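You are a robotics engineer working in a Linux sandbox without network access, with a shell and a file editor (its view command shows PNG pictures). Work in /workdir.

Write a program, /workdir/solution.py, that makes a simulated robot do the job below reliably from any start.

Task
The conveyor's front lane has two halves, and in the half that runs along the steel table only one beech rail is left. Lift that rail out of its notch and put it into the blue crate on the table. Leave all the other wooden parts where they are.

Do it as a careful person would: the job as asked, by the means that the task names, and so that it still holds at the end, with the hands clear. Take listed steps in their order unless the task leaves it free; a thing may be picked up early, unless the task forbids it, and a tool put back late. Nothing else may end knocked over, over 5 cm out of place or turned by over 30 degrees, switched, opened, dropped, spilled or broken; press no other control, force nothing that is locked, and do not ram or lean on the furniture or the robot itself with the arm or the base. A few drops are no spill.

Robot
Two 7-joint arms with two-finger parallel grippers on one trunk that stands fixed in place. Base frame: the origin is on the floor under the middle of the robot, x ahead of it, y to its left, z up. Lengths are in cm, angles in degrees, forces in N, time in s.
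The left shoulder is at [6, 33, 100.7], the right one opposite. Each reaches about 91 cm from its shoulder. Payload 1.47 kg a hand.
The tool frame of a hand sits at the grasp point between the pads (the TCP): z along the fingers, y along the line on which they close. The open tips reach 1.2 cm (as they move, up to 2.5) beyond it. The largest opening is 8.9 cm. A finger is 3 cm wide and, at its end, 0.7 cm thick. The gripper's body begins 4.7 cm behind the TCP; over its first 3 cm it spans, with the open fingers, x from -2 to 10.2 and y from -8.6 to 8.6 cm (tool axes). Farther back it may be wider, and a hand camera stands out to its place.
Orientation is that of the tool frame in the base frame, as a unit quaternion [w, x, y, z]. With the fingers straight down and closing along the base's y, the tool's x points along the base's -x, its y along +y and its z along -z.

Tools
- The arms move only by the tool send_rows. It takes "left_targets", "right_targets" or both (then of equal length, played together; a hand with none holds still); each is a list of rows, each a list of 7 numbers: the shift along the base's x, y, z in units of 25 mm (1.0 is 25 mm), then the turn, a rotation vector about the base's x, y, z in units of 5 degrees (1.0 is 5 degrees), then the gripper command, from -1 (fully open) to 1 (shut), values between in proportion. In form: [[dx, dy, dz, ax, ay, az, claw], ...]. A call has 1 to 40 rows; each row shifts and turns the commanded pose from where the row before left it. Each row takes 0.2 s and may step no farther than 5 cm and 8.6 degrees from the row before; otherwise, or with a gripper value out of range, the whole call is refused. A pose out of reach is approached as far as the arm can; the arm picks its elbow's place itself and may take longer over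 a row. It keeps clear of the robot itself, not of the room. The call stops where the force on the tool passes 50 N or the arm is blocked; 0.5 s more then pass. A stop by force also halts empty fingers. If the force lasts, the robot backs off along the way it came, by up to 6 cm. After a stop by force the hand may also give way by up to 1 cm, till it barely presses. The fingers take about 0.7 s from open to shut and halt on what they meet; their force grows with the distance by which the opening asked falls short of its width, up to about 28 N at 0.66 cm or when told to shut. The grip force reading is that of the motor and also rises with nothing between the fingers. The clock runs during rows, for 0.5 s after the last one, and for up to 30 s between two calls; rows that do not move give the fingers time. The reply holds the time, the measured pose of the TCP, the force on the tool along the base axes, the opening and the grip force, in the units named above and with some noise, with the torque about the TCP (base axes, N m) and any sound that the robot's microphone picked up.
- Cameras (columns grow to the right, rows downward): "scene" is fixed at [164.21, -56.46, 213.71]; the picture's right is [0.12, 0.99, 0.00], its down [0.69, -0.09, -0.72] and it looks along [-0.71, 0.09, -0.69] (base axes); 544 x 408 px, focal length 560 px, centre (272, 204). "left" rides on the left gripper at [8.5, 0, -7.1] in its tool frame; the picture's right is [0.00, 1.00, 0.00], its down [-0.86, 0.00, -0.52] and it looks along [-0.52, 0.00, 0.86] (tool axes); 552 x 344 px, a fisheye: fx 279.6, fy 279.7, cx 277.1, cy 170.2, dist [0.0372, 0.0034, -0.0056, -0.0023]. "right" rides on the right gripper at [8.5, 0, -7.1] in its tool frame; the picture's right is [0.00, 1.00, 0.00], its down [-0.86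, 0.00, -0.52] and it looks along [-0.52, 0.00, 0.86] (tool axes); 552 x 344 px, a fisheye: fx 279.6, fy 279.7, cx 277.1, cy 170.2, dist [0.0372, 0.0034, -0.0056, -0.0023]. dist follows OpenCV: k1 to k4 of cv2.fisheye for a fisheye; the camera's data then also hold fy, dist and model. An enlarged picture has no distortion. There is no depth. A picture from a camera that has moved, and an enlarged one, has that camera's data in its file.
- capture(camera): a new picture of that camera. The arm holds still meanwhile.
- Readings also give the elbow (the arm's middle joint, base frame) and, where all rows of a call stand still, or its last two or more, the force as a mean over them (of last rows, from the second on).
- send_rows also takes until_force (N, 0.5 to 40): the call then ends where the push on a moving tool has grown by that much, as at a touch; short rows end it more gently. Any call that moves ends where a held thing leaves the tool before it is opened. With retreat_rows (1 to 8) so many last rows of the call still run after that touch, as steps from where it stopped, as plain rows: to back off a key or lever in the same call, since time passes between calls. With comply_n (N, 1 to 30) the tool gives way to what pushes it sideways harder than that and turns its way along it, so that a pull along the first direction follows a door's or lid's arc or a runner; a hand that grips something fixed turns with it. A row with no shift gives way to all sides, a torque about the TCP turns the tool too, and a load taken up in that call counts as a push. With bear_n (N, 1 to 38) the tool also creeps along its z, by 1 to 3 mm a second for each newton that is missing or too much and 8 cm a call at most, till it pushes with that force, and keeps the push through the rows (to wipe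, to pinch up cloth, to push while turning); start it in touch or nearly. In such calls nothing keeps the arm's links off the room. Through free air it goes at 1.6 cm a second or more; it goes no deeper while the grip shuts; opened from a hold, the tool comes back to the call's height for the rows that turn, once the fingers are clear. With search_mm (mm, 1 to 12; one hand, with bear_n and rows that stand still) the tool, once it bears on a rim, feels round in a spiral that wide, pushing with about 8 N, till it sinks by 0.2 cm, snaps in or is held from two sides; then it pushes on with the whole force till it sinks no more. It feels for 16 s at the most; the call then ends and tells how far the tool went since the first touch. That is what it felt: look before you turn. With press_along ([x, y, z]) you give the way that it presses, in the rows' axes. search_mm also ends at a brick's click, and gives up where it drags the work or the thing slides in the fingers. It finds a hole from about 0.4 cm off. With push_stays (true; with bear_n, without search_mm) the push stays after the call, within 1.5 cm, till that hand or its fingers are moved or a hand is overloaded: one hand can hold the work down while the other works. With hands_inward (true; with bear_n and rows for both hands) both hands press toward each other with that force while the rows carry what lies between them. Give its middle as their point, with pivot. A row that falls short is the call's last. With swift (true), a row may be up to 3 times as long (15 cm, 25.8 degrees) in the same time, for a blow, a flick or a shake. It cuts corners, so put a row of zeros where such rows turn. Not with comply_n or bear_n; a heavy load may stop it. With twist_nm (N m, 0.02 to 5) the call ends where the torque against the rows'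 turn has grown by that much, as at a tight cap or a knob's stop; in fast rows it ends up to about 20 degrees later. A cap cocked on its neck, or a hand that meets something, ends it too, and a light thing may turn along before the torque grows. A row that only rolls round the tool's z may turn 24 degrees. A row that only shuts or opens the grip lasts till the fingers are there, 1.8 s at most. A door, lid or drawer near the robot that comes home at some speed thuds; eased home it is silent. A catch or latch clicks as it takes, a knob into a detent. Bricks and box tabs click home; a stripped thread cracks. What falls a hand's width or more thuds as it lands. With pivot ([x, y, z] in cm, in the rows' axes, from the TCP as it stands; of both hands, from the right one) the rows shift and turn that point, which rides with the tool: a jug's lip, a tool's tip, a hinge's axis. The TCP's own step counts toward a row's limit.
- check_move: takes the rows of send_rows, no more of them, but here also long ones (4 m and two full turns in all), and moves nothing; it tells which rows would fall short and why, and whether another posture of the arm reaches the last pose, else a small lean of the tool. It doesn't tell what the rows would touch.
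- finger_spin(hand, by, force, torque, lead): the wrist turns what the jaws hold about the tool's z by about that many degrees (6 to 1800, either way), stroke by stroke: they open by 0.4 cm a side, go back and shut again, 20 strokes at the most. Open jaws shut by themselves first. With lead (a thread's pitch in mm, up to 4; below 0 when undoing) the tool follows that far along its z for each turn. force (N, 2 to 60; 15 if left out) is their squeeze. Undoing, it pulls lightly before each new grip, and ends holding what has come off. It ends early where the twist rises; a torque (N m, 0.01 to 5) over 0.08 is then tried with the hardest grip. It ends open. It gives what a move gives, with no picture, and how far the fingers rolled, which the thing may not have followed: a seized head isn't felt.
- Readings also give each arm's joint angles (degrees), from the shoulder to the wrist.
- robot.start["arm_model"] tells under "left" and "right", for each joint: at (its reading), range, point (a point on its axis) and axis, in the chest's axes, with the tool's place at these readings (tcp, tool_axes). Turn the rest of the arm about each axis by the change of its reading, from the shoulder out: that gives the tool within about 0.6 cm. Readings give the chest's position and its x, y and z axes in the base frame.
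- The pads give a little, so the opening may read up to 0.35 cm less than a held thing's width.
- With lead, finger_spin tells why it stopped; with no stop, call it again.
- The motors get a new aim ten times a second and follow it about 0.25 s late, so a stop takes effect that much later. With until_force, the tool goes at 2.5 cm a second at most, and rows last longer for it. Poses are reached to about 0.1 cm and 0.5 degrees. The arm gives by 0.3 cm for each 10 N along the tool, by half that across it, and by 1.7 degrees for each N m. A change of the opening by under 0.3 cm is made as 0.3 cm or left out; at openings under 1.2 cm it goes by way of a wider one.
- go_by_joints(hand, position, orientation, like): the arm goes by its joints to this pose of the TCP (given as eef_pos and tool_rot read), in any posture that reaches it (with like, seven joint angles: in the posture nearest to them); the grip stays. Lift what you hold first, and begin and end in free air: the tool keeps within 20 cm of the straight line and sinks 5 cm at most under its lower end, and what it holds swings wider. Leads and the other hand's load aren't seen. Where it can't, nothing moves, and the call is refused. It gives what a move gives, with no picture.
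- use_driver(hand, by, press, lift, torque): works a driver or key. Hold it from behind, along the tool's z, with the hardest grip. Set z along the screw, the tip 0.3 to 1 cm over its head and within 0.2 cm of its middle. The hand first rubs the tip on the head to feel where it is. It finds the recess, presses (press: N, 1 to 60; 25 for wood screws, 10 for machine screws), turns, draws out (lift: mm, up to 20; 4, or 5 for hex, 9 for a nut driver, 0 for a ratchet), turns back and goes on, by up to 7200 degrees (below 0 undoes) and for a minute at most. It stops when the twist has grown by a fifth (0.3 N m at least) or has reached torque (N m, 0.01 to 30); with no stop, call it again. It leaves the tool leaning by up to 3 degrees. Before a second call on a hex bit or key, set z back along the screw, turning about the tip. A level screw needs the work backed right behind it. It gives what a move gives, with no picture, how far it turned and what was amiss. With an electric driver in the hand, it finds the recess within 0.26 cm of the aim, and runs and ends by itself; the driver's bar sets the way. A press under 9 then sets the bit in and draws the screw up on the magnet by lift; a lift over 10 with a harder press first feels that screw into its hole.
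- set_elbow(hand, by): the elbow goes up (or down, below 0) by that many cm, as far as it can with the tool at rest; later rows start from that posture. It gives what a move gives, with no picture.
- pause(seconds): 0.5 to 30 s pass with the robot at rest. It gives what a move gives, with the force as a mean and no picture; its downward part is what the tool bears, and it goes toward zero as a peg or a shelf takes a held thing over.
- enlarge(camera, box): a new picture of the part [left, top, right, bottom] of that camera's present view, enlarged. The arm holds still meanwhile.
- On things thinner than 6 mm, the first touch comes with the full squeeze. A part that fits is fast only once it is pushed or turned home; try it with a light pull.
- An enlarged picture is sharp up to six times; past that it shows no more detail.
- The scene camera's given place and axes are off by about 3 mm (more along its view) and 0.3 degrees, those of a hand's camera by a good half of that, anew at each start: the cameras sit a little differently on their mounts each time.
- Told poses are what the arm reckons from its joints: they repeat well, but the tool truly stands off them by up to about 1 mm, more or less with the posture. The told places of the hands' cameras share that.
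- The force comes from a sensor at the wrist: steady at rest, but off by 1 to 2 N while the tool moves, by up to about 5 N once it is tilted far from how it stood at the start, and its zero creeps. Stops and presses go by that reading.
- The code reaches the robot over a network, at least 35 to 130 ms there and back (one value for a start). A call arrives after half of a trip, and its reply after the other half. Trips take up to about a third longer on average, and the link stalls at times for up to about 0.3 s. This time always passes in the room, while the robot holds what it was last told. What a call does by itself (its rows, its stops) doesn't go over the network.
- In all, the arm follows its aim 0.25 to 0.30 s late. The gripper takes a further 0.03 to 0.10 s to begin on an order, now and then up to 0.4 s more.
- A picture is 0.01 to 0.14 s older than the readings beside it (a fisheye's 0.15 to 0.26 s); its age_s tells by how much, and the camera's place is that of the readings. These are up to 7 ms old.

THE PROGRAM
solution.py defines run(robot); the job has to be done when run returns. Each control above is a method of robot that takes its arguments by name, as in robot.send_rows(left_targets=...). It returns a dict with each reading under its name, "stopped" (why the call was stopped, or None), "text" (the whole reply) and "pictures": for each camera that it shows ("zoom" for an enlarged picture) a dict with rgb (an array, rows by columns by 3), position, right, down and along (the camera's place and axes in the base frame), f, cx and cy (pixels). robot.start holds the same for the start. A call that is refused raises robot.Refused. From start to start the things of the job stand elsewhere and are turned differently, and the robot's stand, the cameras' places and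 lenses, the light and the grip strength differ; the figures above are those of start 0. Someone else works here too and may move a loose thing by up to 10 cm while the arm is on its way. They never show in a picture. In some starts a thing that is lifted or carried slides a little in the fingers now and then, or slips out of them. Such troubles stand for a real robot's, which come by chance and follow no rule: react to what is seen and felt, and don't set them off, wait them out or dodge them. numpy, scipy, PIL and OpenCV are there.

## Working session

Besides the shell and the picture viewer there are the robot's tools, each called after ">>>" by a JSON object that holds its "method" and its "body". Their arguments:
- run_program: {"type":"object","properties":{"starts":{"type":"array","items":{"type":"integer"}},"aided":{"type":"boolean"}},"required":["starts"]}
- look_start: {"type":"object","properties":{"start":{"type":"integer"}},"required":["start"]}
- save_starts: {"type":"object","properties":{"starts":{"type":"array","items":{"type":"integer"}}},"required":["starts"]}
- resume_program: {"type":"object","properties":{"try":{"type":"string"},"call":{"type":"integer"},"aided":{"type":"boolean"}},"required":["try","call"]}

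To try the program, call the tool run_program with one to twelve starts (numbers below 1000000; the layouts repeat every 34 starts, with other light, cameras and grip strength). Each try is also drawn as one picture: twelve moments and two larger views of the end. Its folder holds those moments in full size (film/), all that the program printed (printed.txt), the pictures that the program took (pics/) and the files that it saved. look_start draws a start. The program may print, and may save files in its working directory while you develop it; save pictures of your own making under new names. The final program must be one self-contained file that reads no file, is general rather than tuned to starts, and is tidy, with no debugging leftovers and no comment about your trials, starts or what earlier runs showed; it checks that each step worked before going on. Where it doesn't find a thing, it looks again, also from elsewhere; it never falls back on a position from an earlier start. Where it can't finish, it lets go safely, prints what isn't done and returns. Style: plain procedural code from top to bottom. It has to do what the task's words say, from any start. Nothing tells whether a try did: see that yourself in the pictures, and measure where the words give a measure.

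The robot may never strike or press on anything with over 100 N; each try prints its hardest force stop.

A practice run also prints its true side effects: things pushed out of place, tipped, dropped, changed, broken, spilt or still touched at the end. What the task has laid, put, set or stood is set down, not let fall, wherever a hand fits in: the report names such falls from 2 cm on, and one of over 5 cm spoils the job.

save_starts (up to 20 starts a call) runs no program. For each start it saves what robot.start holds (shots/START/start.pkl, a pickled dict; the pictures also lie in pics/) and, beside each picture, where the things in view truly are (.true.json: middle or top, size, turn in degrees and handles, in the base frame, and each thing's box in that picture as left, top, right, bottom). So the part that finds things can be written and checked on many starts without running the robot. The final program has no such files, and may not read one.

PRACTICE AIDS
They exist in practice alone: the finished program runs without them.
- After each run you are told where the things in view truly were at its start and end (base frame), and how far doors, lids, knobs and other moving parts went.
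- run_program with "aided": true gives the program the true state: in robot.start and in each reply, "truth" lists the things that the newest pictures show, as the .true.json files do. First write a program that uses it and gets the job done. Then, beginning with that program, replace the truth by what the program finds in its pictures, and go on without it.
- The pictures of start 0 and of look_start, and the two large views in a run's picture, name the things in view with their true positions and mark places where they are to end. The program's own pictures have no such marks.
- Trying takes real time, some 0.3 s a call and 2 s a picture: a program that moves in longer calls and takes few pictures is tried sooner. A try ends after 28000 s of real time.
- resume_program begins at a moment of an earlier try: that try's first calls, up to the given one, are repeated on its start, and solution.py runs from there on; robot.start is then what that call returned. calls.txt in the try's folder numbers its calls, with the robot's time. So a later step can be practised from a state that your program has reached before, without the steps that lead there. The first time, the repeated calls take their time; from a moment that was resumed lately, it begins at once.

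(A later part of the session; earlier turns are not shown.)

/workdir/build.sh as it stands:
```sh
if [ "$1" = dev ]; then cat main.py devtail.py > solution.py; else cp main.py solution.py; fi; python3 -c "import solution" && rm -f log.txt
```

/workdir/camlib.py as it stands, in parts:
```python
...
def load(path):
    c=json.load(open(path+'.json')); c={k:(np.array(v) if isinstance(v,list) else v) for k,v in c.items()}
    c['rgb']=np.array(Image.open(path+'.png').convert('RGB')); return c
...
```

View /workdir/runs/014_start105/film.png

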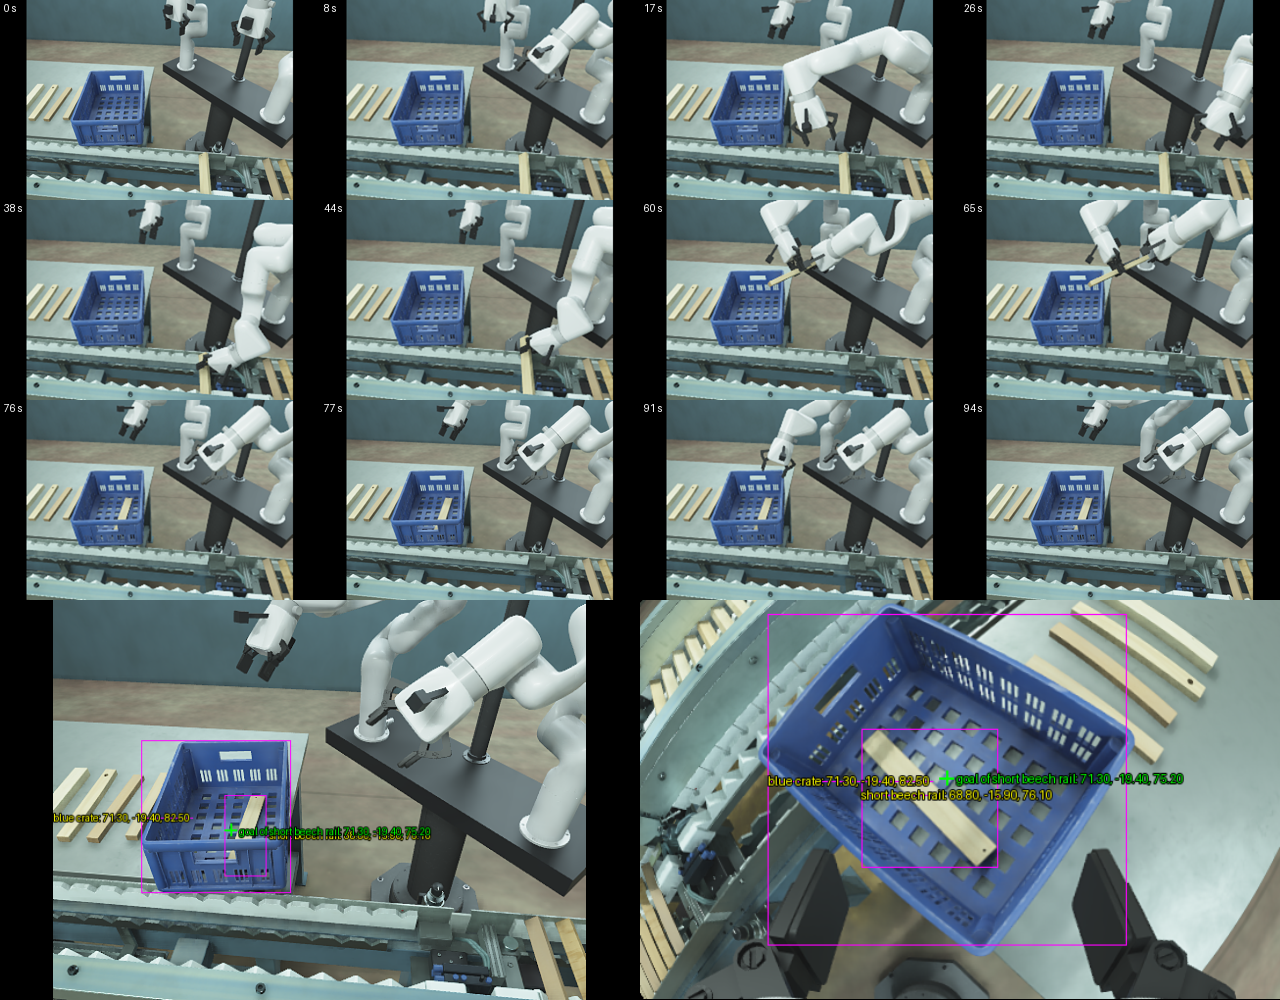

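```bash
cd /workdir && ls runs/014_start105 runs/014_start105/film && cut -c1-260 runs/014_start105/calls.txt | head -70
```

```text
runs/014_start105:
calls.txt
film
film.png
pics
printed.txt
solution.py

runs/014_start105/film:
00_0s.png
01_8s.png
02_17s.png
03_26s.png
04_38s.png
05_44s.png
06_60s.png
07_65s.png
08_76s.png
09_77s.png
10_91s.png
11_94s.png
1 2.4 s send_rows
2 4.6 s send_rows
3 7.6 s send_rows
4 10.5 s send_rows
5 10.6 s capture
6 10.8 s capture
7 10.9 s capture
8 17.4 s send_rows
9 17.5 s capture
10 19.4 s send_rows
11 19.6 s capture
12 21.5 s send_rows
13 21.6 s capture
14 25.9 s check_move
15 26.1 s check_move
16 26.2 s check_move
17 26.3 s check_move
18 27.9 s send_rows
19 30.0 s send_rows
20 32.3 s send_rows
21 32.4 s capture
22 37.8 s send_rows
23 39.5 s send_rows
24 41.9 s send_rows
25 43.6 s send_rows
26 46.6 s send_rows
27 48.5 s send_rows
28 51.4 s send_rows
29 51.5 s capture
30 51.7 s capture
31 54.8 s send_rows
32 59.9 s send_rows
33 61.6 s send_rows
34 63.3 s send_rows
35 65.3 s send_rows
36 67.8 s send_rows
37 70.8 s send_rows
38 72.0 s send_rows
39 73.3 s send_rows
40 76.4 s send_rows
41 76.5 s capture
42 76.7 s capture
43 76.8 s capture
44 81.2 s send_rows
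45 81.3 s capture
46 83.2 s send_rows
47 83.4 s capture
48 85.3 s send_rows
49 85.5 s capture
50 91.2 s send_rows
51 94.2 s send_rows
```

View /workdir/runs/014_start102/film.png

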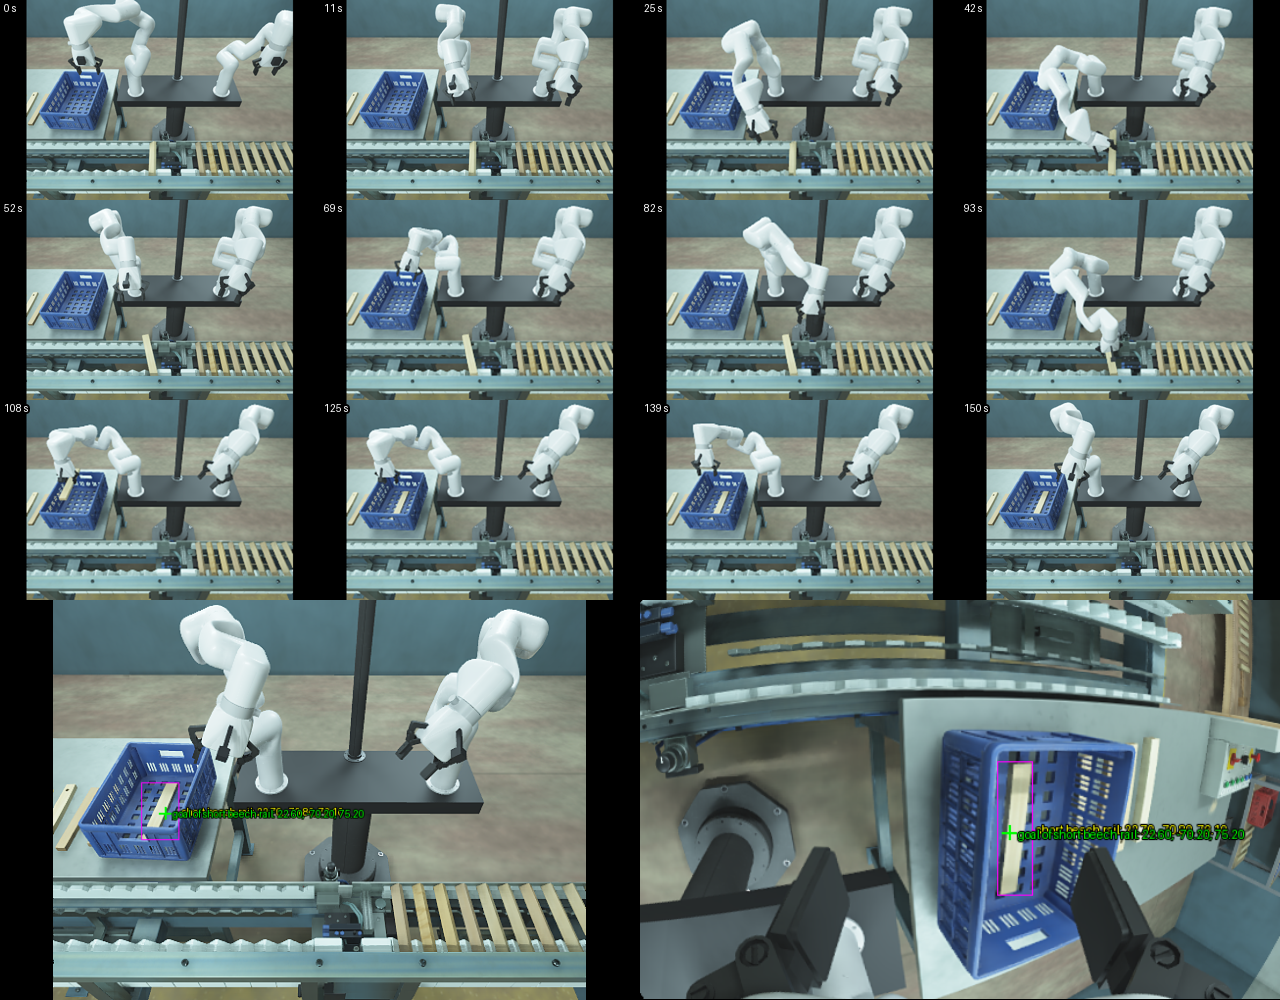

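```bash
cd /workdir && for s in 102 106 107 104; do echo "== $s"; awk '{printf "%s:%s:%s ", $1,$2,substr($4,1,4)}' runs/014_start$s/calls.txt; echo; done; ls runs/014_start102/pics
```

```text
== 102
1:2.5:send 2:4.6:send 3:7.5:send 4:11.0:send 5:11.1:capt 6:11.2:capt 7:11.3:capt 8:17.3:send 9:17.4:capt 10:19.3:send 11:19.4:capt 12:21.2:send 13:21.3:capt 14:25.1:chec 15:25.2:chec 16:25.3:chec 17:25.3:chec 18:26.8:send 19:28.8:send 20:31.1:send 21:31.2:capt 22:36.4:send 23:38.1:send 24:40.3:send 25:42.0:send 26:43.5:send 27:44.8:send 28:46.6:send 29:47.8:send 30:49.1:send 31:51.7:send 32:51.8:capt 33:51.9:capt 34:52.1:capt 35:58.9:send 36:59.0:capt 37:60.9:send 38:61.0:capt 39:62.9:send 40:63.0:capt 41:69.1:send 42:73.5:send 43:73.6:capt 44:75.5:send 45:75.6:capt 46:77.4:send 47:77.5:capt 48:82.2:chec 49:82.2:chec 50:83.5:send 51:85.5:send 52:87.4:send 53:87.5:capt 54:92.7:send 55:94.4:send 56:96.4:send 57:98.0:send 58:100.9:send 59:102.9:send 60:108.2:send 61:108.2:capt 62:108.4:capt 63:108.5:capt 64:118.5:send 65:121.4:send 66:122.8:send 67:125.2:send 68:126.5:send 69:130.5:send 70:130.6:capt 71:130.8:capt 72:130.9:capt 73:136.7:send 74:136.8:capt 75:138.7:send 76:138.8:capt 77:140.6:send 78:140.7:capt 79:146.3:send 80:149.5:send 
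== 106
1:2.1:send 2:4.1:send 3:8.0:send 4:10.8:send 5:10.8:capt 6:10.9:capt 7:11.0:capt 8:17.4:send 9:17.5:capt 10:19.3:send 11:19.4:capt 12:21.2:send 13:21.2:capt 14:25.4:chec 15:25.5:chec 16:25.6:chec 17:25.6:chec 18:27.2:send 19:29.2:send 20:31.4:send 21:31.4:capt 22:36.8:send 23:38.3:send 24:40.3:send 25:41.9:send 26:44.9:send 27:46.9:send 28:49.8:send 29:49.9:capt 30:50.0:capt 31:52.4:send 32:53.8:send 33:53.8:capt 34:53.9:capt 35:57.0:send 36:62.0:send 37:63.5:send 38:65.1:send 39:67.1:send 40:68.9:send 41:72.9:send 42:73.0:capt 43:73.1:capt 44:73.2:capt 45:82.9:send 46:85.1:send 47:86.7:send 48:89.1:send 49:90.3:send 50:93.5:send 51:93.5:capt 52:93.7:capt 53:93.8:capt 54:97.9:send 55:98.0:capt 56:99.8:send 57:99.8:capt 58:101.7:send 59:101.7:capt 60:107.2:send 61:110.2:send 
== 107
1:2.3:send 2:4.5:send 3:7.4:send 4:10.2:send 5:10.3:capt 6:10.4:capt 7:10.5:capt 8:16.9:send 9:17.0:capt 10:18.8:send 11:18.9:capt 12:20.7:send 13:20.9:capt 14:25.1:chec 15:25.2:chec 16:25.3:chec 17:25.4:chec 18:27.0:send 19:29.0:send 20:31.2:send 21:31.3:capt 22:36.5:send 23:38.1:send 24:40.3:send 25:41.9:send 26:44.9:send 27:46.7:send 28:49.5:send 29:49.5:capt 30:49.7:capt 31:52.5:send 32:57.5:send 33:59.3:send 34:60.9:send 35:62.9:send 36:65.1:send 37:68.5:send 38:68.6:capt 39:68.7:capt 40:68.8:capt 41:77.6:send 42:79.4:send 43:81.6:send 44:82.8:send 45:86.0:send 46:86.1:capt 47:86.2:capt 48:86.3:capt 49:90.4:send 50:90.5:capt 51:92.3:send 52:92.4:capt 53:94.2:send 54:94.3:capt 55:99.4:send 56:102.4:send 
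== 104
1:2.1:send 2:4.4:send 3:7.3:send 4:10.2:send 5:10.3:capt 6:10.4:capt 7:10.6:capt 8:16.4:send 9:16.6:capt 10:18.4:send 11:18.6:capt 12:20.4:send 13:20.6:capt 14:23.7:chec 15:23.8:chec 16:23.9:chec 17:24.1:chec 18:25.7:send 19:27.8:send 20:30.0:send 21:30.2:capt 22:35.4:send 23:37.1:send 24:39.3:send 25:41.0:send 26:44.0:send 27:45.9:send 28:49.1:send 29:49.3:capt 30:49.5:capt 31:52.4:send 32:57.4:send 33:59.1:send 34:60.8:send 35:62.8:send 36:65.1:send 37:68.3:send 38:68.5:capt 39:68.6:capt 40:68.8:capt 41:78.8:send 42:81.7:send 43:83.1:send 44:85.6:send 45:86.8:send 46:89.9:send 47:90.0:capt 48:90.2:capt 49:90.4:capt 50:94.5:send 51:94.6:capt 52:96.5:send 53:96.6:capt 54:98.5:send 55:98.6:capt 56:104.2:send 57:107.0:send 
000_left.json
000_left.png
000_right.json
000_right.png
000_scene.json
000_scene.png
006_scene.json
006_scene.png
007_left.json
007_left.png
008_right.json
008_right.png
011_right.json
011_right.png
013_right.json
013_right.png
015_right.json
015_right.png
025_right.json
025_right.png
039_scene.json
039_scene.png
040_left.json
040_left.png
041_right.json
041_right.png
044_right.json
044_right.png
046_right.json
046_right.png
048_right.json
048_right.png
052_right.json
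052_right.png
055_right.json
055_right.png
057_right.json
057_right.png
065_right.json
065_right.png
076_scene.json
076_scene.png
077_left.json
077_left.png
078_right.json
078_right.png
087_scene.json
087_scene.png
088_left.json
088_left.png
089_right.json
089_right.png
091_right.json
091_right.png
094_right.json
094_right.png
096_right.json
096_right.png
```

```bash
cd /workdir && cat > t9.py <<'E'
import json,glob,numpy as np
for d in sorted(glob.glob('runs/01[0-2]_start*')+glob.glob('runs/00[5-9]_start*'),key=lambda x:(x[5:8],int(x.split('start')[1]))):
    try: C=json.load(open(d+'/captures.json'))
    except Exception: continue
    out=[];last=None
    for c in C:
        r=c['rail']
        if not r: continue
        p=np.array(r['centre'])
        if p[2]<85: continue
        for h in ('left','right'):
            T=np.array(c['tools'][h]); q=np.linalg.inv(T)@np.r_[p,1]
            if np.linalg.norm(q[:3])<9:
                s=f"{h[0]}({q[0]:.1f},{q[1]:.1f},{q[2]:.1f})"
                if s!=last: out.append(s)
                last=s
    print(d[5:],' '.join(out))
E
python3 t9.py
```

```text
010_start0 r(6.8,0.0,0.8)
010_start1 l(6.4,-0.0,0.6) r(-0.6,0.0,0.6)
011_start0 r(1.7,0.0,1.2)
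011_start4 l(6.8,0.0,0.9) r(-0.2,0.0,0.7)
011_start7 l(6.6,-0.1,0.7) r(-0.3,0.0,0.6) r(-0.4,-0.1,0.6) r(-0.3,0.0,0.7)
011_start8 l(6.4,-0.0,0.7) r(-0.6,-0.0,1.9)
011_start12 l(6.7,0.1,0.6) r(-0.6,-0.0,0.7) r(-0.5,-0.1,0.7)
011_start13 l(6.0,-0.0,1.2) r(-1.0,-0.0,1.0)
011_start15 l(6.4,-0.0,4.1) l(6.4,0.0,4.1) r(0.3,-0.1,0.9)
011_start18 l(6.4,-0.1,1.0)
011_start20 r(1.6,-0.0,1.2)
011_start24 l(6.5,-0.1,1.2) r(-0.5,0.0,0.9)
011_start26 l(6.7,0.1,0.6) r(-0.4,0.0,0.7) r(-0.4,0.0,0.6)
011_start33 l(6.6,-0.1,2.2) r(-0.1,-0.0,0.7)
012_start2 l(6.3,-0.0,0.7) r(-0.8,-0.1,0.7) r(-0.8,-0.0,0.7)
012_start3 l(6.7,0.1,0.7) r(-0.2,-0.1,0.7) r(-0.2,-0.1,0.6)
012_start5 l(6.5,-0.0,0.5) l(6.5,-0.1,0.4) r(-0.5,-0.0,0.7)
012_start6 l(6.4,-0.0,0.5) r(-0.5,0.1,0.7)
012_start7 l(6.6,-0.1,0.5) r(-0.4,-0.1,0.6)
012_start9 l(6.5,0.0,0.7) r(-0.5,0.0,0.6)
012_start15 l(6.7,-0.1,1.8) r(-0.2,-0.0,0.8)
012_start21 l(6.5,-0.1,0.9) r(-0.5,-0.0,0.6)
012_start27 l(6.8,-0.1,0.8) r(-0.2,0.0,0.9)
012_start30 l(6.6,-0.0,0.6) r(-0.5,0.1,0.8)
012_start32 l(6.5,-0.1,0.7) l(6.5,-0.2,0.6) r(-0.6,0.0,1.0)
012_start34 r(1.6,0.0,1.4)
```

```bash
cd /workdir && grep -l "left the\|leaves\|slip" runs/0*/log.txt | head -20; grep -h -B2 -A3 "left the\|leaves\|slip" runs/01[0-2]*/log.txt | cut -c1-230 | head -60
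```

```text
runs/008_start13/log.txt
runs/008_start18/log.txt
runs/008_start24/log.txt
runs/009_start33/log.txt
runs/011_start18/log.txt
runs/011_start33/log.txt
runs/013_start13/log.txt
runs/013_start8/log.txt
move ('left', True, [51.0, 21.2, 115.8], [0.1, 0.3], '', 4.84, 0.1, [33, -33, -21, 135, 23, 35, 8], 'elb', [-3, 41, 128]) cpu 0.0 t 63.9
   !! heard: thud
move ('right', False, [59.8, -38.3, 98.0], [0.1, 0.2], 'stopped in row 16 (right hand): the held thing left the tool; the comm', 1.56, 3.0, [40, 20, -53, 98, 17, 71, -51], 'elb', [19, -28, 127]) cpu 0.0 t 67.8
set_opening ('right', 0.0, 0.0, 22.3, [-0.1, 0.1, 0.2]) cpu 0.0 t 69.1
move ('left', True, [51.0, 21.8, 115.4], [0.1, 0.2], '', 8.84, 0.1, [31, -33, -20, 135, 20, 36, 9], 'elb', [-3, 41, 128]) cpu 0.0 t 70.4
move ('right', True, [51.2, -29.4, 113.4], [0.1, 0.3], '', 8.88, 0.1, [39, -33, -23, 130, -36, 51, 29], 'elb', [-2, -42, 128]) cpu 0.0 t 72.9
--
find_crate ([0.43, 0.05, 0.0], [0.0, 0.0, -0.2]) cpu 1.5 t 66.9
   !! heard: thud
move ('right', False, [69.2, -27.0, 81.6], [12.5, 0.4], 'stopped in row 8 (right hand): the held thing left the tool; the comma', 0.0, 11.6, [26, 39, -32, 72, 20, 75, -59], 'elb', [27, -26, 121]) cpu 0.0 t 70.7
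set_opening ('right', 2.4, 2.39, 0.1, [-0.1, -0.1, 0.1]) cpu 0.0 t 72.1
move ('right', True, [69.4, -26.9, 98.0], [0.0, 0.0], '', 2.39, 0.1, [25, 38, -32, 66, 19, 81, -58], 'elb', [27, -26, 121]) cpu 0.0 t 73.5
move ('left', True, [52.0, 22.2, 114.8], [0.1, 0.2], '', 8.89, 0.0, [-5, -31, 10, 135, 44, 37, -9], 'elb', [-4, 31, 129]) cpu 0.0 t 74.7
```

```bash
cd /workdir && cat > solution.py <<'E'
def run(robot):
    r = robot.send_rows(right_targets=[[0, 0, 0, 0, 0, 0, -1]] * 6)
    print(r["right_eef_pos"], r["right_finger_gap"])
    robot.pause(seconds=2)
E
```

```text
(no output)
```

>>> {"method": "resume_program", "body": {"try": "014_start104", "call": 40}}

```text
start 104: the program ran to its end; ended at 74 s after 2 calls; force stops 0; side effects: brace b was dropped, not set down; short beech rail was let fall 21 cm into its place; picture: runs/015_start104/film.png
truly, at the start (base frame, cm): short beech rail middle [66.0, 39.4, 72.8], turned 45.0 degrees; good crate top [68.9, -26.4, 75.2], turned -127.0 degrees
truly, at the end (base frame, cm): short beech rail middle [69.0, -26.9, 76.1], turned 51.0 degrees; good crate top [68.9, -26.4, 75.2], turned -127.0 degrees; blue crate middle [68.9, -26.4, 82.5], turned -127.0 degrees; thin beech stretcher middle [87.1, -40.9, 74.9], turned 47.0 degrees; thin beech stretcher middle [94.6, -45.9, 74.9], turned 44.0 degrees
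truly, parts that move: pressure knob turns from 0 (shut) to 1440 (open) degrees: 1440 at the start, 1440 to 1440 on the way, 1440 at the end
[69.35, -26.54, 98.04] 8.84
```

```bash
cd /workdir && sh build.sh && cmp main.py solution.py && echo restored
```

```text
restored
```

>>> {"method": "run_program", "body": {"starts": [112,113,114,115,116,117,118,119,120,121,122,123]}}

```text
start 112: the program ran to its end; ended at 102 s after 57 calls; force stops 0; side effects: none; picture: runs/016_start112/film.png
truly, at the start (base frame, cm): short beech rail middle [62.4, 28.9, 72.8], turned 45.0 degrees; good crate top [58.5, -37.5, 75.2], turned 44.0 degrees; pressure knob middle [41.1, 19.0, 70.5], turned to 1440.0 degrees (shut 0.0, open 1440.0)
truly, at the end (base frame, cm): short beech rail middle [58.6, -38.4, 76.1], turned 43.0 degrees; good crate top [58.5, -37.5, 75.2], turned 44.0 degrees; blue crate middle [58.5, -37.5, 82.5], turned 44.0 degrees
truly, parts that move: pressure knob turns from 0 (shut) to 1440 (open) degrees: 1440 at the start, 1440 to 1440 on the way, 1440 at the end
Done: the rail lies in the crate.

start 113: the program ran to its end; ended at 98 s after 60 calls; force stops 0; side effects: none; picture: runs/016_start113/film.png
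truly, at the start (base frame, cm): short beech rail middle [66.0, 39.4, 72.8], turned 45.0 degrees; good crate top [72.3, -21.4, 75.2], turned -138.0 degrees
truly, at the end (base frame, cm): short beech rail middle [73.0, -22.0, 76.1], turned 47.0 degrees; good crate top [72.3, -21.4, 75.2], turned -137.0 degrees; blue crate middle [72.3, -21.4, 82.5], turned -137.0 degrees
truly, parts that move: pressure knob turns from 0 (shut) to 1440 (open) degrees: 1440 at the start, 1440 to 1440 on the way, 1440 at the end
Done: the rail lies in the crate.

start 114: the program ran to its end; ended at 103 s after 57 calls; force stops 0; side effects: none; picture: runs/016_start114/film.png
truly, at the start (base frame, cm): short beech rail middle [62.4, 35.9, 72.8], turned 45.0 degrees; good crate top [70.6, -19.5, 75.2], turned -149.0 degrees
truly, at the end (base frame, cm): short beech rail middle [70.4, -19.5, 76.1], turned 31.0 degrees; good crate top [70.6, -19.5, 75.2], turned -149.0 degrees; blue crate middle [70.6, -19.5, 82.5], turned -149.0 degrees
truly, parts that move: pressure knob turns from 0 (shut) to 1440 (open) degrees: 1440 at the start, 1440 to 1440 on the way, 1440 at the end; walking beam slides from 0 (shut) to 67 (open) mm: 0 at the start, 0 to 0 on the way, 0 at the end
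Done: the rail lies in the crate.

start 115: the program ran to its end; ended at 104 s after 57 calls; force stops 0; side effects: none; picture: runs/016_start115/film.png
truly, at the start (base frame, cm): short beech rail middle [62.4, 35.9, 72.8], turned 45.0 degrees; good crate top [57.6, -34.1, 75.2], turned 45.0 degrees
truly, at the end (base frame, cm): short beech rail middle [57.8, -34.4, 76.1], turned 45.0 degrees; good crate top [57.6, -34.1, 75.2], turned 45.0 degrees; blue crate middle [57.6, -34.1, 82.5], turned 45.0 degrees
truly, parts that move: pressure knob turns from 0 (shut) to 1440 (open) degrees: 1440 at the start, 1440 to 1440 on the way, 1440 at the end
Done: the rail lies in the crate.

start 116: the program ran to its end; ended at 107 s after 57 calls; force stops 0; side effects: none; picture: runs/016_start116/film.png
truly, at the start (base frame, cm): short beech rail middle [69.5, 35.9, 72.8], turned 45.0 degrees; good crate top [66.9, -30.1, 75.2], turned 57.0 degrees
truly, at the end (base frame, cm): short beech rail middle [66.8, -30.1, 76.1], turned 58.0 degrees; good crate top [66.9, -30.1, 75.2], turned 57.0 degrees; blue crate middle [66.9, -30.1, 82.5], turned 57.0 degrees
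truly, parts that move: pressure knob turns from 0 (shut) to 1440 (open) degrees: 1440 at the start, 1440 to 1440 on the way, 1440 at the end
Done: the rail lies in the crate.

start 117: the program ran to its end; ended at 106 s after 57 calls; force stops 0; side effects: none; picture: runs/016_start117/film.png
truly, at the start (base frame, cm): short beech rail middle [69.5, 35.9, 72.8], turned 45.0 degrees; good crate top [74.3, -25.1, 75.2], turned 24.0 degrees
truly, at the end (base frame, cm): short beech rail middle [73.9, -25.3, 76.1], turned 26.0 degrees; good crate top [74.3, -25.1, 75.2], turned 24.0 degrees; blue crate middle [74.3, -25.1, 82.5], turned 24.0 degrees
truly, parts that move: pressure knob turns from 0 (shut) to 1440 (open) degrees: 1440 at the start, 1440 to 1440 on the way, 1440 at the end
Done: the rail lies in the crate.

start 118: the program ran to its end; ended at 110 s after 61 calls; force stops 0; side effects: none; picture: runs/016_start118/film.png
truly, at the start (base frame, cm): short beech rail middle [69.5, 35.9, 72.8], turned 45.0 degrees; good crate top [71.8, -22.2, 75.2], turned 45.0 degrees
truly, at the end (base frame, cm): short beech rail middle [71.8, -22.5, 76.1], turned 44.0 degrees; good crate top [71.8, -22.2, 75.2], turned 45.0 degrees; blue crate middle [71.8, -22.2, 82.5], turned 45.0 degrees
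truly, parts that move: pressure knob turns from 0 (shut) to 1440 (open) degrees: 1440 at the start, 1440 to 1440 on the way, 1440 at the end
Done: the rail lies in the crate.

start 119: the program ran to its end; ended at 105 s after 57 calls; force stops 0; side effects: none; picture: runs/016_start119/film.png
truly, at the start (base frame, cm): short beech rail middle [62.4, 35.9, 72.8], turned 45.0 degrees; good crate top [71.8, -18.4, 75.2], turned -139.0 degrees; pressure knob middle [41.1, 26.0, 70.5], turned to 1440.0 degrees (shut 0.0, open 1440.0)
truly, at the end (base frame, cm): short beech rail middle [71.9, -18.8, 76.1], turned 42.0 degrees; good crate top [71.8, -18.4, 75.2], turned -139.0 degrees; blue crate middle [71.8, -18.4, 82.5], turned -139.0 degrees
truly, parts that move: pressure knob turns from 0 (shut) to 1440 (open) degrees: 1440 at the start, 1440 to 1440 on the way, 1440 at the end; walking beam slides from 0 (shut) to 67 (open) mm: 0 at the start, 0 to 0 on the way, 0 at the end
Done: the rail lies in the crate.

start 120: the program ran to its end; ended at 108 s after 61 calls; force stops 0; side effects: none; picture: runs/016_start120/film.png
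truly, at the start (base frame, cm): short beech rail middle [62.4, 28.9, 72.8], turned 45.0 degrees; good crate top [59.2, -37.5, 75.2], turned -147.0 degrees
truly, at the end (base frame, cm): short beech rail middle [59.0, -37.1, 76.1], turned 33.0 degrees; good crate top [59.2, -37.5, 75.2], turned -147.0 degrees; blue crate middle [59.2, -37.5, 82.5], turned -147.0 degrees
truly, parts that move: pressure knob turns from 0 (shut) to 1440 (open) degrees: 1440 at the start, 1440 to 1440 on the way, 1440 at the end
Done: the rail lies in the crate.

start 121: the program ran to its end; ended at 104 s after 57 calls; force stops 0; side effects: none; picture: runs/016_start121/film.png
truly, at the start (base frame, cm): short beech rail middle [62.4, 35.9, 72.8], turned 45.0 degrees; good crate top [55.3, -36.0, 75.2], turned -116.0 degrees
truly, at the end (base frame, cm): short beech rail middle [55.1, -37.0, 76.1], turned 64.0 degrees; good crate top [55.3, -36.0, 75.2], turned -116.0 degrees; blue crate middle [55.3, -36.0, 82.5], turned -116.0 degrees
truly, parts that move: pressure knob turns from 0 (shut) to 1440 (open) degrees: 1440 at the start, 1440 to 1440 on the way, 1440 at the end
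Done: the rail lies in the crate.

start 122: the program ran to its end; ended at 88 s after 48 calls; force stops 0; side effects: none; picture: runs/016_start122/film.png
truly, at the start (base frame, cm): short beech rail middle [69.5, -18.8, 72.8], turned 0.0 degrees; good crate top [37.6, -65.3, 75.2], turned 178.0 degrees; pressure knob middle [47.5, -10.7, 70.5], turned to 1440.0 degrees (shut 0.0, open 1440.0); blue crate middle [37.6, -65.3, 82.5], turned 178.0 degrees
truly, at the end (base frame, cm): short beech rail middle [38.6, -65.4, 76.1], turned -2.0 degrees; good crate top [37.6, -65.3, 75.2], turned 178.0 degrees; blue crate middle [37.6, -65.3, 82.5], turned 178.0 degrees
truly, parts that move: pressure knob turns from 0 (shut) to 1440 (open) degrees: 1440 at the start, 1440 to 1440 on the way, 1440 at the end; walking beam slides from 0 (shut) to 67 (open) mm: 0 at the start, 0 to 0 on the way, 0 at the end
Done: the rail lies in the crate.

start 123: the program ran to its end; ended at 103 s after 57 calls; force stops 0; side effects: none; picture: runs/016_start123/film.png
truly, at the start (base frame, cm): short beech rail middle [69.5, 35.9, 72.8], turned 45.0 degrees; good crate top [60.5, -36.5, 75.2], turned 31.0 degrees
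truly, at the end (base frame, cm): short beech rail middle [60.3, -37.5, 76.1], turned 31.0 degrees; good crate top [60.5, -36.5, 75.2], turned 31.0 degrees; blue crate middle [60.5, -36.5, 82.5], turned 31.0 degrees
truly, parts that move: pressure knob turns from 0 (shut) to 1440 (open) degrees: 1440 at the start, 1440 to 1440 on the way, 1440 at the end
Done: the rail lies in the crate.
```

```bash
cd /workdir && cat > cl.sh <<'E'
# prints durations of calls from 22 on
for d in "$@"; do printf "%s: " ${d#runs/}; awk '{d=$2-p; p=$2; if($1>=22){ if($4=="capture") printf "c"; else if($4=="check_move") printf "k"; else printf " %.1f",d}}' $d/calls.txt; echo; done
E
sh cl.sh runs/014_start1* runs/016_start*
```

```text
014_start100:  5.3 1.6 2.1 1.6 3.0 1.8 2.4cc 2.9 5.0 1.6 1.6 2.0 2.3 3.4ccc 10.0 3.0 1.4 2.4 1.3 3.2ccc 4.4c 1.9c 1.8c 5.9 3.0
014_start101:  5.3 1.6 2.0 1.7 3.0 1.8 3.3cc 2.8 5.0 1.7 1.6 1.8 2.3 3.2ccc 9.9 2.9 1.4 2.5 1.2 3.1ccc 4.3c 1.8c 1.9c 5.4 2.8
014_start102:  5.2 1.7 2.2 1.7 1.5 1.3 1.8 1.2 1.3 2.6ccc 6.8c 1.9c 1.9c 6.1 4.4c 1.9c 1.8ckk 1.3 2.0 1.9c 5.2 1.7 2.0 1.6 2.9 2.0 5.3ccc 10.0 2.9 1.4 2.4 1.3 4.0ccc 5.8c 1.9c 1.8c 5.6 3.2
014_start103:  5.3 1.4 2.3 1.6 3.1 1.8 2.6cc 2.8 5.0 1.6 1.5 2.0 2.0 4.1ccc 10.0 2.7 1.4 2.5 1.2 2.7ccc 4.2c 1.8c 1.9c 5.5 2.2
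014_start104:  5.2 1.7 2.2 1.7 3.0 1.9 3.2cc 2.9 5.0 1.7 1.7 2.0 2.3 3.2ccc 10.0 2.9 1.4 2.5 1.2 3.1ccc 4.1c 1.9c 1.9c 5.6 2.8
014_start105:  5.4 1.7 2.4 1.7 3.0 1.9 2.9cc 3.1 5.1 1.7 1.7 2.0 2.5 3.0 1.2 1.3 3.1ccc 4.4c 1.9c 1.9c 5.7 3.0
014_start106:  5.4 1.5 2.0 1.6 3.0 2.0 2.9cc 2.4 1.4cc 3.1 5.0 1.5 1.6 2.0 1.8 4.0ccc 9.7 2.2 1.6 2.4 1.2 3.2ccc 4.1c 1.8c 1.9c 5.5 3.0
014_start107:  5.2 1.6 2.2 1.6 3.0 1.8 2.8cc 2.8 5.0 1.8 1.6 2.0 2.2 3.4ccc 8.8 1.8 2.2 1.2 3.2ccc 4.1c 1.8c 1.8c 5.1 3.0
014_start108:  5.3 1.6 2.0 1.6 3.1 1.8 2.6cc 3.1 5.0 1.6 1.6 2.0 2.3 3.4ccc 9.8 2.9 1.7 2.4 1.2 3.0ccc 4.1c 1.9c 1.9c 5.6 2.8
014_start109:  5.3 1.5 2.2 1.6 3.1 1.9 3.2cc 2.8 5.2 1.7 1.5 2.0 2.4 3.3ccc 9.9 2.9 1.7 2.4 1.3 3.0ccc 4.7c 1.9c 1.9c 5.7 2.8
014_start110:  5.2 1.6 2.2 1.7 3.0 1.8 2.4cc 3.0 5.1 1.6 1.6 2.0 2.2 3.4ccc 10.0 2.8 1.4 2.4 1.2 3.4ccc 4.5c 2.0c 1.8c 5.8 3.2
014_start111:  5.2 1.6 2.0 1.7 3.0 1.8 3.0cc 2.9 5.0 1.6 1.6 2.0 2.2 3.8ccc 9.9 2.9 1.4 2.4 1.2 2.8ccc 4.1c 1.8c 1.9c 5.8 2.4
016_start112:  5.2 1.6 2.0 1.6 2.9 1.8 2.5cc 2.8 4.9 1.6 1.6 1.9 2.0 3.8ccc 10.0 2.8 1.3 2.5 1.1 2.6ccc 4.1c 1.9c 1.8c 5.7 2.3
016_start113:  5.3 1.3 2.0 1.6 3.0 1.8 3.2cc 2.2 1.4cc 3.2 4.9 1.6 1.6 1.9 2.0 3.0ccc 3.0 1.8 1.1 1.2 2.8ccc 4.6c 1.8c 1.8c 5.6 2.6
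016_start114:  5.2 1.7 2.0 1.6 3.0 1.8 2.8cc 3.1 5.1 1.6 1.6 2.0 2.4 3.0ccc 9.7 2.9 1.4 2.4 1.2 2.6ccc 4.0c 1.9c 1.8c 4.8 2.7
016_start115:  5.2 1.6 2.1 1.6 3.0 1.8 2.8cc 2.9 4.9 2.3 1.4 2.0 2.0 3.6ccc 9.9 2.8 1.3 2.4 1.2 2.7ccc 3.9c 1.8c 1.8c 5.7 2.4
016_start116:  5.3 1.4 2.1 1.6 3.1 1.9 3.0cc 3.0 5.1 1.6 1.5 2.0 2.3 3.4ccc 9.9 2.8 1.5 2.5 1.2 3.1ccc 4.3c 1.9c 2.1c 5.7 2.8
016_start117:  5.2 1.7 2.0 1.7 3.0 1.8 3.1cc 3.0 5.0 1.6 1.7 2.0 2.4 3.5ccc 9.7 2.8 1.4 2.5 1.2 2.8ccc 4.4c 1.9c 1.9c 5.7 2.7
016_start118:  5.3 1.6 2.1 1.6 3.1 1.8 3.1cc 2.4 1.5cc 2.9 5.1 1.6 1.4 2.1 2.0 3.1ccc 9.9 2.9 1.4 2.5 1.2 3.0ccc 4.4c 1.9c 1.9c 5.3 2.7
016_start119:  5.3 1.6 2.0 1.6 3.0 1.9 2.8cc 2.9 5.0 1.6 1.4 2.0 2.4 2.9ccc 10.1 2.9 1.4 2.4 1.2 2.9ccc 4.0c 1.8c 1.8c 5.4 2.7
016_start120:  5.2 1.6 2.0 1.6 3.1 1.8 2.4cc 2.4 1.7cc 2.9 5.0 1.6 1.7 1.8 1.6 3.8ccc 9.7 2.8 1.7 2.4 1.2 2.4ccc 4.0c 1.8c 1.9c 5.7 2.2
016_start121:  5.2 1.7 2.1 1.6 2.9 1.8 2.7cc 2.9 4.9 1.6 1.5 1.8 1.9 3.8ccc 9.7 2.7 1.4 2.4 1.1 3.2ccc 4.2c 1.8c 1.8c 5.3 3.0
016_start122:  5.2 1.4 2.2 1.6 3.0 1.7 4.8ccc 10.1 2.7 1.6 2.4 1.1 3.2ccc 5.1c 1.9c 1.8c 5.8 2.6
016_start123:  5.2 1.6 2.0 1.6 2.9 1.8 3.0cc 2.7 4.9 1.6 1.4 2.0 2.2 3.8ccc 10.1 2.8 1.4 2.4 1.2 2.4ccc 3.9c 1.9c 1.8c 5.7 2.2
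```

>>> {"method": "run_program", "body": {"starts": [124,125,126,127,128,129,130,131,132,133,136,156]}}

```text
start 124: the program ran to its end; ended at 115 s after 61 calls; force stops 0; side effects: none; picture: runs/017_start124/film.png
truly, at the start (base frame, cm): short beech rail middle [62.4, 35.9, 72.8], turned 45.0 degrees; good crate top [64.3, -33.7, 75.2], turned 42.0 degrees
truly, at the end (base frame, cm): short beech rail middle [64.4, -34.4, 76.1], turned 42.0 degrees; good crate top [64.3, -33.7, 75.2], turned 42.0 degrees; blue crate middle [64.3, -33.7, 82.5], turned 42.0 degrees
truly, parts that move: pressure knob turns from 0 (shut) to 1440 (open) degrees: 1440 at the start, 1440 to 1440 on the way, 1440 at the end
Done: the rail lies in the crate.

start 125: the program ran to its end; ended at 109 s after 57 calls; force stops 0; side effects: none; picture: runs/017_start125/film.png
truly, at the start (base frame, cm): short beech rail middle [65.9, 32.4, 72.8], turned 45.0 degrees; good crate top [58.1, -41.1, 75.2], turned -39.0 degrees; blue crate middle [58.1, -41.1, 82.5], turned -39.0 degrees
truly, at the end (base frame, cm): short beech rail middle [58.1, -40.9, 76.1], turned -39.0 degrees; good crate top [58.1, -41.1, 75.2], turned -39.0 degrees; blue crate middle [58.1, -41.1, 82.5], turned -39.0 degrees
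truly, parts that move: pressure knob turns from 0 (shut) to 1440 (open) degrees: 1440 at the start, 1440 to 1440 on the way, 1440 at the end
Done: the rail lies in the crate.

start 126: the program ran to its end; ended at 111 s after 57 calls; force stops 0; side effects: none; picture: runs/017_start126/film.png
truly, at the start (base frame, cm): short beech rail middle [58.9, 32.4, 72.8], turned 45.0 degrees; good crate top [50.6, -43.0, 75.2], turned 48.0 degrees
truly, at the end (base frame, cm): short beech rail middle [50.9, -43.3, 76.1], turned 49.0 degrees; good crate top [50.6, -43.0, 75.2], turned 48.0 degrees; blue crate middle [50.6, -43.0, 82.5], turned 48.0 degrees
truly, parts that move: pressure knob turns from 0 (shut) to 1440 (open) degrees: 1440 at the start, 1440 to 1440 on the way, 1440 at the end
Done: the rail lies in the crate.

start 127: the program ran to its end; ended at 110 s after 57 calls; force stops 0; side effects: none; picture: runs/017_start127/film.png
truly, at the start (base frame, cm): short beech rail middle [62.4, 28.9, 72.8], turned 45.0 degrees; good crate top [68.2, -36.5, 75.2], turned 44.0 degrees
truly, at the end (base frame, cm): short beech rail middle [68.4, -36.7, 76.1], turned 44.0 degrees; good crate top [68.2, -36.5, 75.2], turned 44.0 degrees; blue crate middle [68.2, -36.5, 82.5], turned 44.0 degrees
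truly, parts that move: pressure knob turns from 0 (shut) to 1440 (open) degrees: 1440 at the start, 1440 to 1440 on the way, 1440 at the end
Done: the rail lies in the crate.

start 128: the program ran to its end; ended at 111 s after 57 calls; force stops 0; side effects: none; picture: runs/017_start128/film.png
truly, at the start (base frame, cm): short beech rail middle [62.4, 35.9, 72.8], turned 45.0 degrees; good crate top [68.3, -23.9, 75.2], turned -136.0 degrees
truly, at the end (base frame, cm): short beech rail middle [68.5, -24.2, 76.1], turned 44.0 degrees; good crate top [68.3, -23.9, 75.2], turned -136.0 degrees; blue crate middle [68.3, -23.9, 82.5], turned -136.0 degrees
truly, parts that move: pressure knob turns from 0 (shut) to 1440 (open) degrees: 1440 at the start, 1440 to 1440 on the way, 1440 at the end; walking beam slides from 0 (shut) to 67 (open) mm: 0 at the start, 0 to 0 on the way, 0 at the end
Done: the rail lies in the crate.

start 129: the program ran to its end; ended at 109 s after 57 calls; force stops 0; side effects: none; picture: runs/017_start129/film.png
truly, at the start (base frame, cm): short beech rail middle [58.9, 32.4, 72.8], turned 45.0 degrees; good crate top [52.9, -35.8, 75.2], turned 44.0 degrees
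truly, at the end (base frame, cm): short beech rail middle [53.4, -36.1, 76.1], turned 44.0 degrees; good crate top [52.9, -35.8, 75.2], turned 44.0 degrees; blue crate middle [52.9, -35.8, 82.5], turned 44.0 degrees
truly, parts that move: pressure knob turns from 0 (shut) to 1440 (open) degrees: 1440 at the start, 1440 to 1440 on the way, 1440 at the end
Done: the rail lies in the crate.

start 130: the program ran to its end; ended at 104 s after 56 calls; force stops 0; side effects: none; picture: runs/017_start130/film.png
truly, at the start (base frame, cm): short beech rail middle [62.4, 35.9, 72.8], turned 45.0 degrees; good crate top [70.5, -21.6, 75.2], turned -39.0 degrees
truly, at the end (base frame, cm): short beech rail middle [70.7, -21.6, 76.1], turned -43.0 degrees; good crate top [70.5, -21.6, 75.2], turned -39.0 degrees; blue crate middle [70.5, -21.6, 82.5], turned -39.0 degrees
truly, parts that move: pressure knob turns from 0 (shut) to 1440 (open) degrees: 1440 at the start, 1440 to 1440 on the way, 1440 at the end
Done: the rail lies in the crate.

start 131: the program ran to its end; ended at 107 s after 57 calls; force stops 0; side effects: none; picture: runs/017_start131/film.png
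truly, at the start (base frame, cm): short beech rail middle [62.4, 35.9, 72.8], turned 45.0 degrees; good crate top [57.9, -32.6, 75.2], turned 42.0 degrees; blue crate middle [57.9, -32.6, 82.5], turned 42.0 degrees
truly, at the end (base frame, cm): short beech rail middle [58.3, -33.0, 76.1], turned 43.0 degrees; good crate top [57.9, -32.6, 75.2], turned 42.0 degrees; blue crate middle [57.9, -32.6, 82.5], turned 42.0 degrees
truly, parts that move: pressure knob turns from 0 (shut) to 1440 (open) degrees: 1440 at the start, 1440 to 1440 on the way, 1440 at the end
Done: the rail lies in the crate.

start 132: the program ran to its end; ended at 113 s after 61 calls; force stops 0; side effects: none; picture: runs/017_start132/film.png
truly, at the start (base frame, cm): short beech rail middle [58.9, 32.4, 72.8], turned 45.0 degrees; good crate top [69.4, -23.7, 75.2], turned 41.0 degrees; pressure knob middle [37.6, 22.5, 70.5], turned to 1440.0 degrees (shut 0.0, open 1440.0)
truly, at the end (base frame, cm): short beech rail middle [68.4, -24.9, 76.1], turned 40.0 degrees; good crate top [69.4, -23.7, 75.2], turned 41.0 degrees; blue crate middle [69.4, -23.7, 82.5], turned 41.0 degrees
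truly, parts that move: pressure knob turns from 0 (shut) to 1440 (open) degrees: 1440 at the start, 1440 to 1440 on the way, 1440 at the end; walking beam slides from 0 (shut) to 67 (open) mm: 0 at the start, 0 to 0 on the way, 0 at the end
Done: the rail lies in the crate.

start 133: the program ran to its end; ended at 111 s after 57 calls; force stops 0; side effects: none; picture: runs/017_start133/film.png
truly, at the start (base frame, cm): short beech rail middle [62.4, 35.9, 72.8], turned 45.0 degrees; good crate top [58.3, -38.7, 75.2], turned 56.0 degrees
truly, at the end (base frame, cm): short beech rail middle [58.0, -39.8, 76.1], turned 56.0 degrees; good crate top [58.3, -38.7, 75.2], turned 56.0 degrees; blue crate middle [58.3, -38.7, 82.5], turned 56.0 degrees
truly, parts that move: pressure knob turns from 0 (shut) to 1440 (open) degrees: 1440 at the start, 1440 to 1440 on the way, 1440 at the end
Done: the rail lies in the crate.

start 136: the program ran to its end; ended at 146 s after 80 calls; force stops 0; side effects: none; picture: runs/017_start136/film.png
truly, at the start (base frame, cm): short beech rail middle [64.5, -18.8, 72.8], turned 0.0 degrees; good crate top [22.6, -70.2, 75.2], turned 177.0 degrees
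truly, at the end (base frame, cm): short beech rail middle [22.8, -71.3, 76.1], turned -2.0 degrees; good crate top [22.6, -70.2, 75.2], turned 177.0 degrees
truly, parts that move: pressure knob turns from 0 (shut) to 1440 (open) degrees: 1440 at the start, 1440 to 1440 on the way, 1440 at the end
Done: the rail lies in the crate.

start 156: the program ran to its end; ended at 92 s after 48 calls; force stops 0; side effects: none; picture: runs/017_start156/film.png
truly, at the start (base frame, cm): short beech rail middle [69.5, -18.8, 72.8], turned 0.0 degrees; good crate top [37.6, -65.3, 75.2], turned 178.0 degrees; pressure knob middle [47.5, -10.7, 70.5], turned to 1440.0 degrees (shut 0.0, open 1440.0)
truly, at the end (base frame, cm): short beech rail middle [37.9, -65.2, 76.1], turned -1.0 degrees; good crate top [37.6, -65.3, 75.2], turned 178.0 degrees; blue crate middle [37.6, -65.3, 82.5], turned 178.0 degrees
truly, parts that move: pressure knob turns from 0 (shut) to 1440 (open) degrees: 1440 at the start, 1440 to 1440 on the way, 1440 at the end; walking beam slides from 0 (shut) to 67 (open) mm: 0 at the start, 0 to 0 on the way, 0 at the end
Done: the rail lies in the crate.
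```

```bash
cd /workdir && sh cl.sh runs/017_start* runs/014_start102
```

```text
017_start124:  5.3 1.6 2.3 1.6 3.0 1.9 2.8cc 2.8 1.5cc 3.0 5.1 1.6 1.7 2.0 1.9 3.6ccc 9.9 2.9 1.6 2.6 1.2 2.7ccc 4.3c 1.9c 1.9c 5.6 2.5
017_start125:  5.3 1.6 2.0 1.7 3.0 1.8 2.6cc 3.1 5.2 1.6 1.4 1.8 2.0 4.1ccc 10.1 2.7 1.4 2.4 1.3 2.6ccc 4.2c 1.9c 1.8c 7.0 2.6
017_start126:  5.3 1.7 2.0 1.6 3.0 1.9 2.6cc 3.1 4.9 1.7 1.6 1.8 2.0 4.3ccc 10.0 3.0 1.4 2.4 1.3 2.6ccc 4.2c 1.9c 1.9c 6.6 2.6
017_start127:  5.2 1.6 2.0 1.6 3.1 1.8 2.4cc 3.2 5.1 1.6 1.6 2.0 2.2 3.9ccc 10.1 2.8 1.6 2.4 1.2 2.8ccc 4.5c 1.9c 1.9c 6.5 2.4
017_start128:  5.2 1.7 2.0 1.6 3.0 1.8 2.8cc 3.3 4.9 1.7 1.6 2.0 2.2 3.0ccc 9.9 2.9 1.6 2.4 1.2 2.8ccc 4.1c 1.9c 1.8c 6.7 2.7
017_start129:  5.4 1.6 2.0 1.6 3.0 1.8 2.6cc 3.1 5.0 1.6 1.4 2.0 2.0 3.9ccc 10.1 2.8 1.6 2.4 1.2 2.6ccc 4.2c 1.8c 1.9c 6.4 2.4
017_start130:  5.3 1.7 2.0 1.6 3.1 1.8 3.0cc 3.3 5.0 1.6 1.6 1.9 2.4 3.0ccc 5.5 1.8 1.7 1.2 2.6ccc 4.9c 1.8c 1.8c 5.6 2.4
017_start131:  5.4 1.5 2.0 1.6 3.0 1.8 2.8cc 3.2 4.9 1.6 1.4 1.8 2.0 3.5ccc 10.2 2.7 1.4 2.4 1.2 2.6ccc 4.1c 1.8c 1.8c 6.6 2.3
017_start132:  5.3 1.4 2.1 1.6 3.1 1.9 2.6cc 2.7 1.7cc 3.2 5.0 1.4 1.5 2.0 1.9 3.1ccc 9.9 2.9 1.4 2.5 1.2 2.9ccc 4.3c 1.9c 1.9c 5.8 2.7
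017_start133:  5.3 1.6 2.0 1.7 3.0 1.8 2.9cc 3.2 5.1 1.6 1.6 2.0 2.0 3.9ccc 10.1 2.8 1.5 2.4 1.2 3.1ccc 4.7c 1.9c 1.9c 6.9 2.9
017_start136:  5.6 1.5 2.0 1.6 1.3 1.2 1.8 1.3 1.2 2.6ccc 7.2c 1.8c 1.8c 2.3 5.7c 1.8c 1.8ckk 1.2 2.2 1.9c 5.3 1.5 2.0 1.6 2.8 1.9 5.8ccc 10.0 1.8 1.8 2.3 1.2 3.8ccc 5.8c 1.8c 1.8c 6.4 3.1
017_start156:  5.3 1.6 2.1 1.7 3.0 2.0 4.8ccc 10.2 2.1 1.4 2.4 1.2 3.4ccc 5.2c 1.8c 1.9c 6.1 2.6
014_start102:  5.2 1.7 2.2 1.7 1.5 1.3 1.8 1.2 1.3 2.6ccc 6.8c 1.9c 1.9c 6.1 4.4c 1.9c 1.8ckk 1.3 2.0 1.9c 5.2 1.7 2.0 1.6 2.9 2.0 5.3ccc 10.0 2.9 1.4 2.4 1.3 4.0ccc 5.8c 1.9c 1.8c 5.6 3.2
```

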